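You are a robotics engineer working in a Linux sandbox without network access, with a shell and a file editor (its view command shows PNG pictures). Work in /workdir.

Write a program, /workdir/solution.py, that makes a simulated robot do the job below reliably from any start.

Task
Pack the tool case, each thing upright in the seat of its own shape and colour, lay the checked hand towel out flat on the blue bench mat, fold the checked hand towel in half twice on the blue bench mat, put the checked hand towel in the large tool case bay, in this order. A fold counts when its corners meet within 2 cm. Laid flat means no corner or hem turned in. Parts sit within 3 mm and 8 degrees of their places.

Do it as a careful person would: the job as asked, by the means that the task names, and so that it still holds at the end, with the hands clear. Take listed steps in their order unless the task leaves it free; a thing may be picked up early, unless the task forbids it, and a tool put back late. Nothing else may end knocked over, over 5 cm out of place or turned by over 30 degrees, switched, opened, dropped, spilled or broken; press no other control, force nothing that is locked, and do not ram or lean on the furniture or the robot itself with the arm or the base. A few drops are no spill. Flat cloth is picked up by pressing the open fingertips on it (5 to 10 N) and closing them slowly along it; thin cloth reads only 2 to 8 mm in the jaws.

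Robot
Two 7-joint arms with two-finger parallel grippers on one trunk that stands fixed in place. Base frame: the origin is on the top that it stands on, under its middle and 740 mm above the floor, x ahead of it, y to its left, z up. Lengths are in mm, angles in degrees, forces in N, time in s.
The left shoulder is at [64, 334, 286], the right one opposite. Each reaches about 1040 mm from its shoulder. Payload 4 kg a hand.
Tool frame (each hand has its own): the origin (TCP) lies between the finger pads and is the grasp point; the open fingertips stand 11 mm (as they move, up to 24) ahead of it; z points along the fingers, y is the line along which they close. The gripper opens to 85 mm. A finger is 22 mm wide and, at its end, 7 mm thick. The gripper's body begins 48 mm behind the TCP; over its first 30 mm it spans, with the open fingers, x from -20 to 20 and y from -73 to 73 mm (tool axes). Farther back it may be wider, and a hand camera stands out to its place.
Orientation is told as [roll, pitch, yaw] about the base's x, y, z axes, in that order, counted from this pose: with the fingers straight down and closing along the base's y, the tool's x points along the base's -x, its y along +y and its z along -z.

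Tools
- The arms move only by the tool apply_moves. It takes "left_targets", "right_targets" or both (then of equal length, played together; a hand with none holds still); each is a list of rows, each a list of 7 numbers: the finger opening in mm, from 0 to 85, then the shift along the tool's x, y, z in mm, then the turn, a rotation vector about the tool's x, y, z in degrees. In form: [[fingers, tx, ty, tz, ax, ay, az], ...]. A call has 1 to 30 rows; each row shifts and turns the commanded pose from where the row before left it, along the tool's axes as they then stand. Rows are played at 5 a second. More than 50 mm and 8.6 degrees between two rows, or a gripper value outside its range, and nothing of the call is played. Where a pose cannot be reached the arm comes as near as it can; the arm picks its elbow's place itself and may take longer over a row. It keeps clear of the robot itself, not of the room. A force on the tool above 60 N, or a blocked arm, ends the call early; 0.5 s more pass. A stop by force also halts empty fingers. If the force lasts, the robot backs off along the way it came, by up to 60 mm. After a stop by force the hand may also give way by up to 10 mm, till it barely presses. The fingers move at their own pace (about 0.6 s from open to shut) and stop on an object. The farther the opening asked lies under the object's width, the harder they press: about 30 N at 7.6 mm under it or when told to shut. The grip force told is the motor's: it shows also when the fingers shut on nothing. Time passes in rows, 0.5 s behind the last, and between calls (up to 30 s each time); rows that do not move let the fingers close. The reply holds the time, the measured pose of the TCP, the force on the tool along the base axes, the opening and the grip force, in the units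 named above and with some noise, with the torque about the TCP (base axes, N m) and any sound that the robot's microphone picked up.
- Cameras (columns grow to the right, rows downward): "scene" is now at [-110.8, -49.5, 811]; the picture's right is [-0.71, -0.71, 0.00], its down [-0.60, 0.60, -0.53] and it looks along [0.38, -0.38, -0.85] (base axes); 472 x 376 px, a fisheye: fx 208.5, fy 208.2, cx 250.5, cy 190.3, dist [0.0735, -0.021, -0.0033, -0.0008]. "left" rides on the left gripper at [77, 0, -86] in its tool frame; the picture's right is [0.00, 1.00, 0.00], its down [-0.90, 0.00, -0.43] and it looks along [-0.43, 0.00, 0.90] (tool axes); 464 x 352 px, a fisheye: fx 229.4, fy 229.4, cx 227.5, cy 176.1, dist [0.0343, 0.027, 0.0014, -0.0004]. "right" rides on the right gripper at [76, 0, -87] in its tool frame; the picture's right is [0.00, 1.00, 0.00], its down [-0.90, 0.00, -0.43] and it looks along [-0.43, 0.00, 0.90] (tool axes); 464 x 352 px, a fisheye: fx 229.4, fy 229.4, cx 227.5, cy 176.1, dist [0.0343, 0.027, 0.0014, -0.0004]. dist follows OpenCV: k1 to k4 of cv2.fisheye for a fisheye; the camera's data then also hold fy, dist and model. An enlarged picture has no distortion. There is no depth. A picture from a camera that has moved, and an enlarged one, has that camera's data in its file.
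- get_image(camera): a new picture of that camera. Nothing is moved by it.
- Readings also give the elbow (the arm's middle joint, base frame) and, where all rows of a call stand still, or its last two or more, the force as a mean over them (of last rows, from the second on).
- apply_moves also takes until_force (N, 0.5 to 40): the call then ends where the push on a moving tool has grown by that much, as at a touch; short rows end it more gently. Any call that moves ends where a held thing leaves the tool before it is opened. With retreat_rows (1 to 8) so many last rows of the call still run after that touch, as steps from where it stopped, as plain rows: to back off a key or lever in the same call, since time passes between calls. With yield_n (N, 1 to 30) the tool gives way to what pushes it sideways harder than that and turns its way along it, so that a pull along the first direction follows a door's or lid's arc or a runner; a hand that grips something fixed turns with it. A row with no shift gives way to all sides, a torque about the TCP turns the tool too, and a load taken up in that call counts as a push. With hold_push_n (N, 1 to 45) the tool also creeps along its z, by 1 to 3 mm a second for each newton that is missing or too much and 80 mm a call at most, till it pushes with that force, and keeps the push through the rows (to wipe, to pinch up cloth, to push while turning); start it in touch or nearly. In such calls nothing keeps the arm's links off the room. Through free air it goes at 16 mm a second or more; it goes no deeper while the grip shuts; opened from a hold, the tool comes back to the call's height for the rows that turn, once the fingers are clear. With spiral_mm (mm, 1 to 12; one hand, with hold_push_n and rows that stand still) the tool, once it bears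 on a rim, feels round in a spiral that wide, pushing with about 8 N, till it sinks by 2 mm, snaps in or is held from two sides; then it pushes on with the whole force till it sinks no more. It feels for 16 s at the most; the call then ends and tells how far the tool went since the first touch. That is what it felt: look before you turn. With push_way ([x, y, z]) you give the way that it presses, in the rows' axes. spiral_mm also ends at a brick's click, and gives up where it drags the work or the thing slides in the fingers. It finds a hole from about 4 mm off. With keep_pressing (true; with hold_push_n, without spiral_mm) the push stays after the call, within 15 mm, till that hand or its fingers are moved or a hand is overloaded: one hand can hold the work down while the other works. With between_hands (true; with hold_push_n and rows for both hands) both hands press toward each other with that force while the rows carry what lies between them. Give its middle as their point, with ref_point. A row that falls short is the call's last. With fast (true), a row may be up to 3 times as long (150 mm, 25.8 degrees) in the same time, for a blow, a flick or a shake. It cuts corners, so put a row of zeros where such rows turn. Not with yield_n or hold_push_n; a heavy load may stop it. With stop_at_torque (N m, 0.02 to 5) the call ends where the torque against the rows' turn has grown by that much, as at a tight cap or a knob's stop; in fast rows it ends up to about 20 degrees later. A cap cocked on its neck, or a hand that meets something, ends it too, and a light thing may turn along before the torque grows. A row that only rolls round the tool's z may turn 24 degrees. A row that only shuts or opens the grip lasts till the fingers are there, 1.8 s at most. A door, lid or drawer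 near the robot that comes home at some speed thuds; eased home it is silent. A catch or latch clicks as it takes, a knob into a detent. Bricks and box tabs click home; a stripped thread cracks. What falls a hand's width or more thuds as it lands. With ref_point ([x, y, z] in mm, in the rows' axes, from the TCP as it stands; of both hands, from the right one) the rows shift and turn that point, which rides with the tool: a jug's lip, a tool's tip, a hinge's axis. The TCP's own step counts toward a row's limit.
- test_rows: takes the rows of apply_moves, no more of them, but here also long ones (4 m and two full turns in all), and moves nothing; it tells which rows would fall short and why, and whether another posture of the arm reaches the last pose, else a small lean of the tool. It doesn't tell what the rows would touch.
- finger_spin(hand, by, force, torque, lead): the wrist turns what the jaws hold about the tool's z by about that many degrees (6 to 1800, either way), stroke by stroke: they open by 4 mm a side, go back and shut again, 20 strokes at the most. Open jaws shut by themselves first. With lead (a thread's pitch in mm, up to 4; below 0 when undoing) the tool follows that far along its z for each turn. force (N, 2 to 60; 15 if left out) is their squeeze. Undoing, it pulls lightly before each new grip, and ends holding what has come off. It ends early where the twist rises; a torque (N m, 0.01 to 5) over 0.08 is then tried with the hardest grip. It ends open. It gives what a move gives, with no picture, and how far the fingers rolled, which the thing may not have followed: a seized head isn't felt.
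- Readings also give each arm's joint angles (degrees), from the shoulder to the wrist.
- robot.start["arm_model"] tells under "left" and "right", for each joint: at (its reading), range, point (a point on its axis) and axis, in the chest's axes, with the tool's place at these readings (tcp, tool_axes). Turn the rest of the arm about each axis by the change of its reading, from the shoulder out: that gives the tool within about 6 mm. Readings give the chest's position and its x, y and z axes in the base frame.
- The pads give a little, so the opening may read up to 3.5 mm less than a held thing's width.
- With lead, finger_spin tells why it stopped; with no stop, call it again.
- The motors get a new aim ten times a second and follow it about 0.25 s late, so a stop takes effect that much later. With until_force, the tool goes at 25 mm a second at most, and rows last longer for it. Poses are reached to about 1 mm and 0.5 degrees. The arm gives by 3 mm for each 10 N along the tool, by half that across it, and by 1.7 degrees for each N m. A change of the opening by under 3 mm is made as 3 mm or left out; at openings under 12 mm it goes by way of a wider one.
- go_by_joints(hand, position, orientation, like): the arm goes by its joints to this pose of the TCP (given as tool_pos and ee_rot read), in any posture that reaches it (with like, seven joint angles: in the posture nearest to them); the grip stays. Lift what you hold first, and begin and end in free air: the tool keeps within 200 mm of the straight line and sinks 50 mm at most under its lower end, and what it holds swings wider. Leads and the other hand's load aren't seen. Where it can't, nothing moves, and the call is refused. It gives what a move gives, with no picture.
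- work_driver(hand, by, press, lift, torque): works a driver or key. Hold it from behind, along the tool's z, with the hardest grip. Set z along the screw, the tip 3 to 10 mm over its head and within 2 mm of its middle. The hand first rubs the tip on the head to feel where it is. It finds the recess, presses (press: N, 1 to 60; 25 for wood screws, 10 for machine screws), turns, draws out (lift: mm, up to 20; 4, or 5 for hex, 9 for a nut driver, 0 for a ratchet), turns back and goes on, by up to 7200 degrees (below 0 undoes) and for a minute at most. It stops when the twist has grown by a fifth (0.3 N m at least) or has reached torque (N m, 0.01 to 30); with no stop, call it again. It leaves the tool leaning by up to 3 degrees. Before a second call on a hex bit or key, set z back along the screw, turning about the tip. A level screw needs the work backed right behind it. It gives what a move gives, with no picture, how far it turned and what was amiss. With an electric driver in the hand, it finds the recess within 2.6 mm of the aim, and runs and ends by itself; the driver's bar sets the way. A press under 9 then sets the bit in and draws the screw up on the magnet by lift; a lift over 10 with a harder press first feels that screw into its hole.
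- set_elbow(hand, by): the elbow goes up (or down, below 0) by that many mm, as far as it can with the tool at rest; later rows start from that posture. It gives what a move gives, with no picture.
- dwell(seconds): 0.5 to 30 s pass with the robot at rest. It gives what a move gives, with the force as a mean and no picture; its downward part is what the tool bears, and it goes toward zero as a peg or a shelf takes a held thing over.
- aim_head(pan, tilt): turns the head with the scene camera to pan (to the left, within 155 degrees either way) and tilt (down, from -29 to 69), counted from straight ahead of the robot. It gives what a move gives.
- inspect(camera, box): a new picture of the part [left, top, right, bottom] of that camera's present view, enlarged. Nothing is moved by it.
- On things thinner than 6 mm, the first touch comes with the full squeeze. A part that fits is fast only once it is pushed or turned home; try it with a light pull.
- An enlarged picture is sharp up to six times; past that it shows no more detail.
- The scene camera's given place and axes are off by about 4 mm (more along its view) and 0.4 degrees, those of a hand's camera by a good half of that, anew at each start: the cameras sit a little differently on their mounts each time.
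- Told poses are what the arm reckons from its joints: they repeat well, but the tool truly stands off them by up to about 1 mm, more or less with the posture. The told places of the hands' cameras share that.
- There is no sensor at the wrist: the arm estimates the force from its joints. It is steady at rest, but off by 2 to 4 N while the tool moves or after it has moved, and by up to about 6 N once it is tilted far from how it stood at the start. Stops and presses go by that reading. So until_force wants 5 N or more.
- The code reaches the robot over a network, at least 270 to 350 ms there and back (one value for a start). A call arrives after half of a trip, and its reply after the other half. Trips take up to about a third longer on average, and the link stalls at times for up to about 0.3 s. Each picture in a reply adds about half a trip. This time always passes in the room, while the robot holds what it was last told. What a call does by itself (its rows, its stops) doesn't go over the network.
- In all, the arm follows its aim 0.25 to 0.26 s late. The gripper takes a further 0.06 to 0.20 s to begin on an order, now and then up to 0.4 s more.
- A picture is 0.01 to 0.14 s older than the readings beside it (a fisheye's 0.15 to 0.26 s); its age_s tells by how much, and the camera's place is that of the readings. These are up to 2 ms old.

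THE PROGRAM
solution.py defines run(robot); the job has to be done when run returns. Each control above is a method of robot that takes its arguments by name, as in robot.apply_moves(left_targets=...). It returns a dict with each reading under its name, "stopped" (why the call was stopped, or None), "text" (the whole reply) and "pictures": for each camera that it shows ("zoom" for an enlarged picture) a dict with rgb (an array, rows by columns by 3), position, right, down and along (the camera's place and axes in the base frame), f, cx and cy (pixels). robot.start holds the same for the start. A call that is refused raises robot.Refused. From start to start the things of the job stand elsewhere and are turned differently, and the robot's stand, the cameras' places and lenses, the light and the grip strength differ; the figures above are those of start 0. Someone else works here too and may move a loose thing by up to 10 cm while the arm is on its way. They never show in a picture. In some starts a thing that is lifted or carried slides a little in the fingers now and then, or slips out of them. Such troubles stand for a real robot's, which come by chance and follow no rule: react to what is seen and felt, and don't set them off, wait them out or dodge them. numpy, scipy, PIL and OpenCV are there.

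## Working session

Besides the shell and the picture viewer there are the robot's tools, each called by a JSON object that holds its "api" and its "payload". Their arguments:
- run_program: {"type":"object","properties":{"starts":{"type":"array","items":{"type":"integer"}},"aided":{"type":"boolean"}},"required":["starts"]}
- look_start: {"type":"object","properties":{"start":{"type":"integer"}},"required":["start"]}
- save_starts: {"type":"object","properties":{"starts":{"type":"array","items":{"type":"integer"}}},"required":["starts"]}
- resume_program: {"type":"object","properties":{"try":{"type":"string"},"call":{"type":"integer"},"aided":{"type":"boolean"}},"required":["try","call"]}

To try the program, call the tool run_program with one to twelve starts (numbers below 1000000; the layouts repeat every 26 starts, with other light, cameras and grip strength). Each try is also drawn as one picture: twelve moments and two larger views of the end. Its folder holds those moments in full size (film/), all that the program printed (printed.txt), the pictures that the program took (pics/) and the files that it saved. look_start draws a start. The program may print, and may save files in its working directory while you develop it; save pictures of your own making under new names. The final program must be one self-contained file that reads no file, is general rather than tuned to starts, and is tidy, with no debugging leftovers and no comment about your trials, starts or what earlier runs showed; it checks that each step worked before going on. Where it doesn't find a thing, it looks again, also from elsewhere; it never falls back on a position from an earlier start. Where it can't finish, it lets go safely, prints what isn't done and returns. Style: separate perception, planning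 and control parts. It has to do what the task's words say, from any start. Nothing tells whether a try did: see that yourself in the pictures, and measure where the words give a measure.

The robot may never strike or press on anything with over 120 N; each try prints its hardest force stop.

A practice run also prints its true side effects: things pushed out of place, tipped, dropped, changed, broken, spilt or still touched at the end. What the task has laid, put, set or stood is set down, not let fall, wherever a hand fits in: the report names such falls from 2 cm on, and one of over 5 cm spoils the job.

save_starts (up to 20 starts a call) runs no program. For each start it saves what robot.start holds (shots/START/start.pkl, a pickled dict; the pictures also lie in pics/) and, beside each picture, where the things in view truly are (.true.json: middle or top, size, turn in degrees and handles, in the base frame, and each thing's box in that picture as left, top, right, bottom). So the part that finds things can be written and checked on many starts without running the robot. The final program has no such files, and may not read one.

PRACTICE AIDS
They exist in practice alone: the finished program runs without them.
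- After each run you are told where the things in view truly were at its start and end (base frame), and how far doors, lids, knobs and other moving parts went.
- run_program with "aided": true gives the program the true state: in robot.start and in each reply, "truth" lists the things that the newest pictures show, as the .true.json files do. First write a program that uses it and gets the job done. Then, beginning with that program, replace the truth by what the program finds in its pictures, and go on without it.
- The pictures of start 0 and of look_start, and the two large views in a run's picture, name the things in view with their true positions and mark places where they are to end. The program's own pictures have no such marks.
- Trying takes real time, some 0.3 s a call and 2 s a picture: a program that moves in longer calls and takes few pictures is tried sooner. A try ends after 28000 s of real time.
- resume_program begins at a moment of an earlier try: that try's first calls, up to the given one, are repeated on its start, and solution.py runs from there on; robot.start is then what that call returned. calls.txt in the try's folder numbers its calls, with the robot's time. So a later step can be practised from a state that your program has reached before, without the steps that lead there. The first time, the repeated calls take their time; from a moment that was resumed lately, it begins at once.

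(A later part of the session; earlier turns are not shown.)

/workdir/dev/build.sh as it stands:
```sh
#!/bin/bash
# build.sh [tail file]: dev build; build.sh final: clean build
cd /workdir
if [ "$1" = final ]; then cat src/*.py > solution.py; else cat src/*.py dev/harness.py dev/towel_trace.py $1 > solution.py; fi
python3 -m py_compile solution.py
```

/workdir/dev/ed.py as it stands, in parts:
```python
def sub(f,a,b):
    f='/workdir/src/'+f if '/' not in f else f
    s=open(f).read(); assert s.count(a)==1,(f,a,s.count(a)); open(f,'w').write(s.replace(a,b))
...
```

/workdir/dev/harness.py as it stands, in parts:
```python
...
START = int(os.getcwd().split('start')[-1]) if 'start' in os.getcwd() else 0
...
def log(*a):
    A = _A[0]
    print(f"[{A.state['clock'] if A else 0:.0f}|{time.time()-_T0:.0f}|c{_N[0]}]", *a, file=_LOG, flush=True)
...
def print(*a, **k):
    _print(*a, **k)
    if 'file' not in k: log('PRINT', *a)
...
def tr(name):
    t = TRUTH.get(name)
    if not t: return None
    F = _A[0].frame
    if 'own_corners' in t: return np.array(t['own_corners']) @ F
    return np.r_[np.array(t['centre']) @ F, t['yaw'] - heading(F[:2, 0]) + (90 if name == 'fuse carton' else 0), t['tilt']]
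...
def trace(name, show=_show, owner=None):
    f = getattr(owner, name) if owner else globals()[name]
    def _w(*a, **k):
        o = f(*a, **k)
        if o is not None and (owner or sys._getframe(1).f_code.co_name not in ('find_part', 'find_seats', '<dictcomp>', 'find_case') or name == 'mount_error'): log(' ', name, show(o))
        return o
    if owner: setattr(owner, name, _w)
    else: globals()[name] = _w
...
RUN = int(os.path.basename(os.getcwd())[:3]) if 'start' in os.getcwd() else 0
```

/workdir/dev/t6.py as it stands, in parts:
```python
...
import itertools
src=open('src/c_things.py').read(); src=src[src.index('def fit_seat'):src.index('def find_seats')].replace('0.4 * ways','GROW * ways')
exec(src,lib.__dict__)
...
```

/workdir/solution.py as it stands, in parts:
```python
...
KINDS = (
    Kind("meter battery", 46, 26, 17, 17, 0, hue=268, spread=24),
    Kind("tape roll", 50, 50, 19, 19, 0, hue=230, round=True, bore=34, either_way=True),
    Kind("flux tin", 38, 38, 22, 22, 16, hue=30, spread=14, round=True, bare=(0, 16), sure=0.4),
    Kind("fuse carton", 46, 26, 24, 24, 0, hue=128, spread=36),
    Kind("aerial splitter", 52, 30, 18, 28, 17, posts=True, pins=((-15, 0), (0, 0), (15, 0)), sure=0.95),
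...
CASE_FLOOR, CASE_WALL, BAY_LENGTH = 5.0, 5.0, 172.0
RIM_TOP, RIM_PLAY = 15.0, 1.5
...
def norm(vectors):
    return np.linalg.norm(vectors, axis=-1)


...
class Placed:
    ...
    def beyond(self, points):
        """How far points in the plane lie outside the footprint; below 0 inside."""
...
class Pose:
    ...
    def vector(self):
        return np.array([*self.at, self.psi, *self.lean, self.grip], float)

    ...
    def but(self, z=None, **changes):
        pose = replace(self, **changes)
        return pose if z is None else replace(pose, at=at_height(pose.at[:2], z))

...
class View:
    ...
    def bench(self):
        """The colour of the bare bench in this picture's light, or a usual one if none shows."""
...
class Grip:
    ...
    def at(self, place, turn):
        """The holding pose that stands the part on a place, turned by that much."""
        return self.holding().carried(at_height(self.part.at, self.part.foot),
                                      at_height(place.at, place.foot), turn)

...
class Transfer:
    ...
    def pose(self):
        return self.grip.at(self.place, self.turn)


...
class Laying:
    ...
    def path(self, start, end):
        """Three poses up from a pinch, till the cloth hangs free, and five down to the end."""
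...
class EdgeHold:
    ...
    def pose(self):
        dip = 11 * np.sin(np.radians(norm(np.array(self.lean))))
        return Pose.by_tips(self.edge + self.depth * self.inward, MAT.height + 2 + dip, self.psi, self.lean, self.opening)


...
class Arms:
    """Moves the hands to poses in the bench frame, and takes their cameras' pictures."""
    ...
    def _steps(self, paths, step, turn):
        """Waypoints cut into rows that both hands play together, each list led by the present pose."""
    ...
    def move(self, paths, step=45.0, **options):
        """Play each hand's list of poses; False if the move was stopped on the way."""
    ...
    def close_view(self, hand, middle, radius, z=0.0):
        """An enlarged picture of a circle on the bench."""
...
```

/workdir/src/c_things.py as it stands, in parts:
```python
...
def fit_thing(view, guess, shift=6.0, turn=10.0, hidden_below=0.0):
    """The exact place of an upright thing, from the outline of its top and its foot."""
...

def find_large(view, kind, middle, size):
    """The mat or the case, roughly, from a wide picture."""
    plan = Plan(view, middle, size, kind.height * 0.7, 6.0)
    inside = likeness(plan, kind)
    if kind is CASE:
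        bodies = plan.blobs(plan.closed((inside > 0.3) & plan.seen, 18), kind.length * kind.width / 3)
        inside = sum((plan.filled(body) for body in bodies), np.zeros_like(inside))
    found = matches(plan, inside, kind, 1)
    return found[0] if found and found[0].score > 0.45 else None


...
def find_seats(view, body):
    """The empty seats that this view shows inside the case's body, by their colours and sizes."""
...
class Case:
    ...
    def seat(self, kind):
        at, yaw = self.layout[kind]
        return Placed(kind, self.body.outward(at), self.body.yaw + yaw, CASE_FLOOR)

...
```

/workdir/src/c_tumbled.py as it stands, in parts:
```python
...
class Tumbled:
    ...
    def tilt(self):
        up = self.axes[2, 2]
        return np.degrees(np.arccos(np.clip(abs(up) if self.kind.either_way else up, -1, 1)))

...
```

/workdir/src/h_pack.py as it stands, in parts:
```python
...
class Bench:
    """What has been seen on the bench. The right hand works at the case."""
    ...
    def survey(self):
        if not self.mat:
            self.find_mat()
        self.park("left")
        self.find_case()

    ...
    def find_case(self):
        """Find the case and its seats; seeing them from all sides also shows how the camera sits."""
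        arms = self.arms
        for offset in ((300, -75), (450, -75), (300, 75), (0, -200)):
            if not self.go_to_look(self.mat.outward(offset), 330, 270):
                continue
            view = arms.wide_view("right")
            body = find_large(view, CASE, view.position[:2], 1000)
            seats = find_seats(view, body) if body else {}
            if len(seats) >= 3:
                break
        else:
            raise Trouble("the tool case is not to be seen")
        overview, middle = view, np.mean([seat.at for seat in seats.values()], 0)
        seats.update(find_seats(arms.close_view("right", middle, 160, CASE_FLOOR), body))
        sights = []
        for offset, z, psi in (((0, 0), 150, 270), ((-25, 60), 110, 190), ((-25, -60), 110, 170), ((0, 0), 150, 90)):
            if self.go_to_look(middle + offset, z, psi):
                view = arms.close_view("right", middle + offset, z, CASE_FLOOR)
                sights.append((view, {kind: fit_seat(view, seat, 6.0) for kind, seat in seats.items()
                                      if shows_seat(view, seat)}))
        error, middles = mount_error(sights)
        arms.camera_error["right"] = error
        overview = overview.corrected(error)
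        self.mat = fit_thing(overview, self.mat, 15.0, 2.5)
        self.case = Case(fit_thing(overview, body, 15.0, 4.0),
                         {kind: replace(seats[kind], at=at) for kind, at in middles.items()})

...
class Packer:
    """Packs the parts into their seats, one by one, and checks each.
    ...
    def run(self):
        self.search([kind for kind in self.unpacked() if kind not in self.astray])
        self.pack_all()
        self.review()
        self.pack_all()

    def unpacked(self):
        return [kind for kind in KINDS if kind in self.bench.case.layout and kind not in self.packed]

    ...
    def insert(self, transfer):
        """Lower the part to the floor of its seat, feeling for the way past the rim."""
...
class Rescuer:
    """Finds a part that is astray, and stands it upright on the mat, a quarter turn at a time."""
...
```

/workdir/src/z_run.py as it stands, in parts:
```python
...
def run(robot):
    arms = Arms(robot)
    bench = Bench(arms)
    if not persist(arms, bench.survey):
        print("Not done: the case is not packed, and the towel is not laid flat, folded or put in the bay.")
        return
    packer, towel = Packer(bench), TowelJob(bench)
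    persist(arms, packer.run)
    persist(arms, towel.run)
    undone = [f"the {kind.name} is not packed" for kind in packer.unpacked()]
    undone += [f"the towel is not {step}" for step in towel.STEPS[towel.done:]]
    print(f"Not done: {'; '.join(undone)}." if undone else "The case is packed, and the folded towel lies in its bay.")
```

```bash
cd /workdir && python3 - <<'E'
import sys; sys.path.insert(0,'dev')
from ed import *
sub('c_things.py','''def find_large(view''','''def sits_in(view, seat):
    """Whether a seat's part is seen to stand in it."""
    seen = fit_thing(view, seat, 8.0, 10.0, RIM_TOP)
    return seen.score >= 0.3 and norm(seen.at - seat.at) <= 3.5 and abs(seen.yaw - seat.yaw) <= 6


def find_large(view''')
sub('z_run.py','for kind in packer.unpacked()]','for kind in KINDS if kind not in packer.packed]')
sub('h_pack.py','''                view = arms.close_view("right", middle + offset, z, CASE_FLOOR)
''','''                view = arms.close_view("right", middle + offset, z, CASE_FLOOR)
                if len(seats) < len(KINDS):
                    seats = {**find_seats(view, body), **seats}
''')
E
cat > dev/tail_rescue.py <<'E'
trace('lower',lambda h:f'contact {h:.1f}',Packer)
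def _tum(p):
    t=tr(p.kind.name)
    return f"{p.kind.name} mid {p.middle} tilt {p.tilt():.0f} s{p.score:.2f} TRUE {t}"
trace('locate',_tum,Rescuer); trace('examine',_tum,Rescuer)
_rt=Rescuer.right
def _right(s,part,way,things):
    log('RIGHT',part.kind.name,'pick',way.pick.vector(),'w',way.width,'put',way.put.vector(),'after tilt',round(way.after.tilt()),'cost',round(way.cost,1)); return _rt(s,part,way,things)
Rescuer.right=_right
_sv=Rescuer.shove
def _shove(s,part,things): log('SHOVE',part.kind.name); return _sv(s,part,things)
Rescuer.shove=_shove
_rng=np.random.default_rng(START+RUN*100); _dropped=set(); _go=Arms.go
def _go2(s,paths,step=45.):
    f=sys._getframe(1)
    if f.f_code.co_name=='take' and step==35.:
        t=f.f_locals['transfer']; k=t.grip.part.kind; P=f.f_locals['self']
        if k not in _dropped:
            _dropped.add(k)
            if _rng.random()<DROP:
                line=s._steps({'right':paths['right']+[t.pose().but(z=paths['right'][-1].at[2])]},35.,8.)['right'][1:]
                ok=[i for i,p in enumerate(line) if i>1 and (P.bench.case.body.beyond(p.at[:2])<25 or _rng.random()<.25)] or [len(line)-1]
                i=_rng.choice(ok); rows=line[:i]+[p.but(grip=min(85,t.grip.width+7)) for p in (line[i:]+[line[-1]]*3)[:4]]+line[i+4:-1]+[paths['right'][-1]]*2
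                s.move({'right':rows},50.); log('DROPPED',k.name,tr(k.name)); return
    return _go(s,paths,step)
Arms.go=_go2
DROP=.6
def dev(robot):
    arms=Arms(robot); bench=Bench(arms); bench.survey(); P=Packer(bench); P.run()
    print('left',[k.name for k in P.unpacked()],'tries',list(P.tries.values()))
E
sed -i 's/print(.left.,\[k.name for k in Packer(bench).run()\])/P=Packer(bench); P.run(); print("left",[k.name for k in P.unpacked()])/' dev/tail_pack.py
dev/build.sh dev/tail_rescue.py && python3 -m pyflakes solution.py 2>/dev/null | head; cat dev/tail_pack.py; grep -n "STOW" src/*.py; cat src/c_tumbled.py
```

```text
trace('lower',lambda h:f'contact {h:.1f}',Packer)
def dev(robot):
    arms=Arms(robot); bench=Bench(arms); bench.find_mat(); bench.park('left'); bench.find_case()
    P=Packer(bench); P.run(); print("left",[k.name for k in P.unpacked()])
src/f_towel_plan.py:233:STOW = dict(push=24.0, grip=25.0, off=5.0, inset=56.0, opening=72.0, back=30.0, end=42.0, low=12.0)
src/f_towel_plan.py:240:    return EdgeHold(corners[0] + STOW["inset"] * turned(inward, 90), inward, STOW["opening"] / 2 - STOW["off"],
src/f_towel_plan.py:241:                    heading(inward) + 270, STOW["opening"], 4 * inward)
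src/f_towel_plan.py:247:    way, hang, back = turned(along, 90), 160.0, STOW["back"]
src/f_towel_plan.py:248:    middle = case.bay_middle() - (TOWEL_WIDTH / 4 - STOW["inset"]) * along
src/f_towel_plan.py:259:             at_bay(25, 32, back / 2), at_bay(STOW["end"], CASE_FLOOR + STOW["low"], 0)])
src/j_fold.py:57:        hands.gather("right", STOW["grip"], hold.inward)


# =============================================================================
# Perception: a part that has fallen, and may lie any way up
# =============================================================================

PAINT, PRINT, METAL = range(3)


@dataclass(eq=False)
class Tumbled:
    """A part's body by its middle and its own axes (length, width, up), as columns."""
    kind: Kind
    middle: np.ndarray
    axes: np.ndarray
    score: float = 0.0

    def tilt(self):
        up = self.axes[2, 2]
        return np.degrees(np.arccos(np.clip(abs(up) if self.kind.either_way else up, -1, 1)))

    def points(self):
        return self.middle + np.vstack([creases(self.kind)[0], skin(self.kind)[0]]) @ self.axes.T

    def placed(self):
        """The part as if it stood upright."""
        return Placed(self.kind, self.middle[:2], heading(self.axes[:2, 0]), self.middle[2] - self.kind.body / 2, 1.0)

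    def bounds(self):
        """An upright box round the part."""
        points = self.points()
        middle, length, width, yaw = rectangle(points[:, :2])
        top = points[:, 2].max()
        return Placed(replace(self.kind, length=length, width=width, body=top, height=top, round=False), middle, yaw)


@lru_cache(maxsize=None)
def skin(kind):
    """Patches of a part's surface: their places, normals as long as their areas, and looks."""
    half, cell = kind.body / 2, np.sqrt(kind.length * kind.body) / 6.5
    footprint, patches = Placed(kind, np.zeros(2)), []
    girth = np.pi * kind.length if kind.round else 2 * (kind.length + kind.width)
    ring, ways = outline(kind, int(girth / cell))
    bands = np.unique([0, *kind.bare, kind.body])
    for low, high in zip(bands, bands[1:]):
        count = int(np.ceil((high - low) / cell))
        for z in low + (np.arange(count) + 0.5) * (high - low) / count:
            patches.append((at_height(ring, z - half), at_height(ways, 0) * girth / len(ring) * (high - low) / count,
                            np.full(len(ring), METAL if kind.bare[0] < z < kind.bare[1] else PAINT)))
    xs, ys = ((np.arange(n) + 0.5) / n * size - size / 2 for size in (kind.length, kind.width) for n in [round(size / cell)])
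    face = np.stack(np.meshgrid(xs, ys), -1).reshape(-1, 2)
    face = face[(footprint.beyond(face) < 0) & (norm(face) >= kind.bore / 2)]
    up = np.tile([0, 0, (xs[1] - xs[0]) * (ys[1] - ys[0])], (len(face), 1))
    printed = (footprint.beyond(face) < -5) & (not kind.either_way and not kind.posts)
    patches.append((at_height(face, half), up, np.where(printed, PRINT, PAINT)))
    patches.append((at_height(face, -half), -up, np.full(len(face), METAL if kind.bare[0] == 0 < kind.bare[1] else PAINT)))
    for x, y in kind.pins:
        for z in half + (kind.height - kind.body) * np.array([0.35, 0.8]):
            around = np.vstack([np.eye(3), -np.eye(3)[:2]])
            patches.append((np.tile([x, y, z], (5, 1)), 60 * around, np.full(5, PRINT)))
    return tuple(np.concatenate(column) for column in zip(*patches))


@lru_cache(maxsize=None)
def creases(kind):
    """Points on a body's edges: their places, their directions, and the normals of the two faces that meet there."""
    ring, ways = outline(kind, 24)
    half, up = kind.body / 2, np.tile([0.0, 0.0, 1.0], (len(ring), 1))
    lines = [(at_height(ring, side * half), at_height(turned(ways, 90), 0), at_height(ways, 0), side * up) for side in (-1, 1)]
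    if not kind.round:
        corners = np.array([(x, y, z) for x in (-1, 1) for y in (-1, 1) for z in (-0.6, 0, 0.6)])
        lines.append((corners * [kind.length / 2, kind.width / 2, half], up[:12], corners * [1, 0, 0], corners * [0, 1, 0]))
    return tuple(np.concatenate(column) for column in zip(*lines))


def cover(plan, things):
    """For each cell of a plan, the height at which the camera's ray first meets one of these things."""
    heights = np.zeros(plan.seen.shape, np.float32)
    for z in np.arange(2.0, 52.0, 2.0):
        for thing in things:
            if z <= thing.foot + thing.kind.body:
                heights[plan.filled(plan.where(thing.corners(), np.array(z)))] = z
    return heights


def narrow(plan, image, width):
    """A grey image without its patches that are wider than this."""
    return image * (plan.blur(plan.opened(image > 0.3, width), 2.0) < 0.1)


def paint_on(plan, kind):
    """A part's colour, also on faces that are turned from the light."""
    paint = likeness(plan, kind)
    if kind.hue is None:
        return paint
    return np.maximum(paint, hue_likeness(plan.blur(plan.rgb, 0.7), kind.hue, kind.spread, 0.62))


def traces(view, kind, middle, size, known):
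    """Spots at which a part may lie: its colours show there, with edges that run two ways, and no known thing."""
    plan = Plan(view, middle, size, 24.0, 2.0)
    signs = paint_on(plan, kind)
    if kind.posts:
        signs = 0.3 * (signs - gold(plan)) + 4 * narrow(plan, gold(plan), 16)
    elif kind.bare[1]:
        signs = 3 * signs + 0.4 * likeness(plan, replace(kind, hue=None))
    elif kind.hue is not None:
        signs = plan.bridged(signs, 0.75 * kind.width)
    free = plan.seen & (plan.blur(cover(plan, known) > 0, 2.0) < 0.1)
    ways = np.dstack(Edges(plan, edge_channels(plan, kind), 2.0).ways()) * free[..., None]
    ways *= ramp(norm(ways), 0.15, 0.4)[..., None]
    sigma = 0.4 * kind.width
    cornered = plan.blur(norm(ways), sigma) - norm(plan.blur(ways, sigma))
    weights, found = plan.blur(signs * free, sigma) * ramp(cornered, 0.0, 0.08), []
    while weights.max() > 0.06 and len(found) < 4:
        spot = plan.grid[np.unravel_index(np.argmax(weights), weights.shape)]
        found.append(spot)
        weights[norm(plan.grid - spot) < 0.5 * kind.length + 20] = 0
    return found


class Evidence:
    """What one view says for and against a part's attitudes."""

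    def __init__(self, view, kind, spot, things, look_alikes):
        self.kind, self.plan = kind, Plan(view, spot, kind.length + 130, 24.0, 1.0)
        plan = self.plan
        paint, doubtful = paint_on(plan, kind), plan.blur(cover(plan, look_alikes) > 0, 1.0) > 0.05
        if kind.posts:
            marks = narrow(plan, gold(plan), 16)
            looks = [paint - gold(plan) - 0.3, 3 * marks - 1, -marks]
        elif kind.hue is None:
            light = brightness(plan.rgb)
            marks = ramp(np.abs(light - cv2.medianBlur(np.uint8(40 * light), 9) / 40), 0.06, 0.2)
            looks = [2 * paint - 1, np.maximum(2 * paint - 1, 0) + 3 * marks - 0.3, -paint]
        else:
            marks = plan.bridged(paint, 0.65 * kind.width) - paint
            looks = [2 * paint - 1, 2 * paint - 1.3 + 3 * marks, 0.1 - paint]
        looks = np.dstack(looks)
        if kind.hue is None:  # the bench may look pale, too
            doubtful |= (plan.blur(plan.opened(paint > 0.3, kind.width + 18), 2.0) > 0.1) & (marks < 0.3)
        looks = np.where((doubtful & (marks * kind.posts < 0.3))[..., None], np.minimum(looks, 0.1), looks) * plan.seen[..., None]
        hidden_below = cover(plan, things) - 3
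        self.maps = [np.dstack([plan.blur(looks, sigma), hidden_below]) for sigma in (3.0, 0.8)]
        self.edges = [Edges(plan, edge_channels(plan, kind), sigma) for sigma in (2.5, 1.2)]

    def score(self, middles, axes, fine):
        plan = self.plan
        eye = np.einsum("ni,nij->nj", plan.view.position - middles, axes)
        eye /= norm(eye)[:, None]

        def shown(points):
            points = middles[:, None] + points @ axes.transpose(0, 2, 1)
            return plan.where(points[..., :2], np.minimum(points[..., 2], 100)), points[..., 2]

        points, normals, looks = skin(self.kind)
        cells, z = shown(points)
        values = plan.sample(self.maps[fine], cells)
        weights = np.maximum(eye @ normals.T, 0) * (z > values[..., 3])
        weights[:, points[:, 2] > self.kind.body / 2] *= eye[:, 2:] > -0.45
        region = np.sum(weights * values[:, np.arange(len(looks)), looks], 1) / (norm(normals)[looks != METAL].sum() / 4)
        points, along, first, second = creases(self.kind)
        cells, z = shown(points)
        ways = shown(points + along)[0] - cells
        faces = np.maximum(eye @ first.T, eye @ second.T) > 0
        faces &= z > plan.sample(self.maps[fine][..., 3], cells)
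        edges = self.edges[fine].across(cells, turned(ways, 90) / (norm(ways)[..., None] + 1e-6))
        return region + 2.5 * np.mean((edges - 0.15) * faces, 1)


def fit_tumbled(views, kind, spot, ground, things, look_alikes):
    """The attitude that best explains several views of a part: many guesses are improved side by side."""
    evidence = [Evidence(view, kind, spot, things, look_alikes) for view in views]
    chance, corners = np.random.default_rng(0), creases(kind)[0]
    quarter_turns = Rotation.create_group("O").as_matrix()

    def lowest(axes):
        return (axes[:, 2] @ corners.T).min(1)

    def rate(middles, axes, fine):
        middles[:, 2] = np.maximum(middles[:, 2], ground - lowest(axes))
        return np.mean([view.score(middles, axes, fine) for view in evidence], 0)

    def turns(count, spread):
        return Rotation.from_rotvec(chance.normal(0, 1, (count, 3)) * spread, degrees=True).as_matrix()

    count = 2400
    axes = turns(count, np.outer(chance.random(count) < 0.5, [25, 25, 0])) @ turns(count, [0, 0, 90]) \
        @ quarter_turns[np.arange(count) % 24]
    middles = at_height(spot + chance.normal(0, 9, (count, 2)), ground - lowest(axes) + chance.exponential(9, count))
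    scores = rate(middles, axes, False)
    for kept, shift, fine in ((120, 6, False), (80, 4, False), (60, 3, False), (40, 3, False), (30, 2, True), (20, 2, True),
                              (12, 1.5, True), (8, 1, True), (6, 1, True), (4, 0.6, True), (4, 0.4, True)):
        best = np.argsort(-scores)[:kept]
        brood = max(16, 600 // kept)
        spread = np.tile(np.r_[0, chance.uniform(0.3, 1.3, brood - 1)], kept)[:, None] * shift
        middles = np.repeat(middles[best], brood, 0) + chance.normal(0, 1, (kept * brood, 3)) * spread
        axes = turns(kept * brood, 3 * spread) @ np.repeat(axes[best], brood, 0)
        axes[brood - 1::brood] = axes[::brood] @ quarter_turns[chance.integers(24, size=kept)]
        scores = rate(middles, axes, fine)
        winners = scores.reshape(kept, brood).argmax(1) + brood * np.arange(kept)
        middles, axes, scores = middles[winners], axes[winners], scores[winners]
    best = np.argmax(scores)
    return Tumbled(kind, middles[best], axes[best], float(scores[best]))
```

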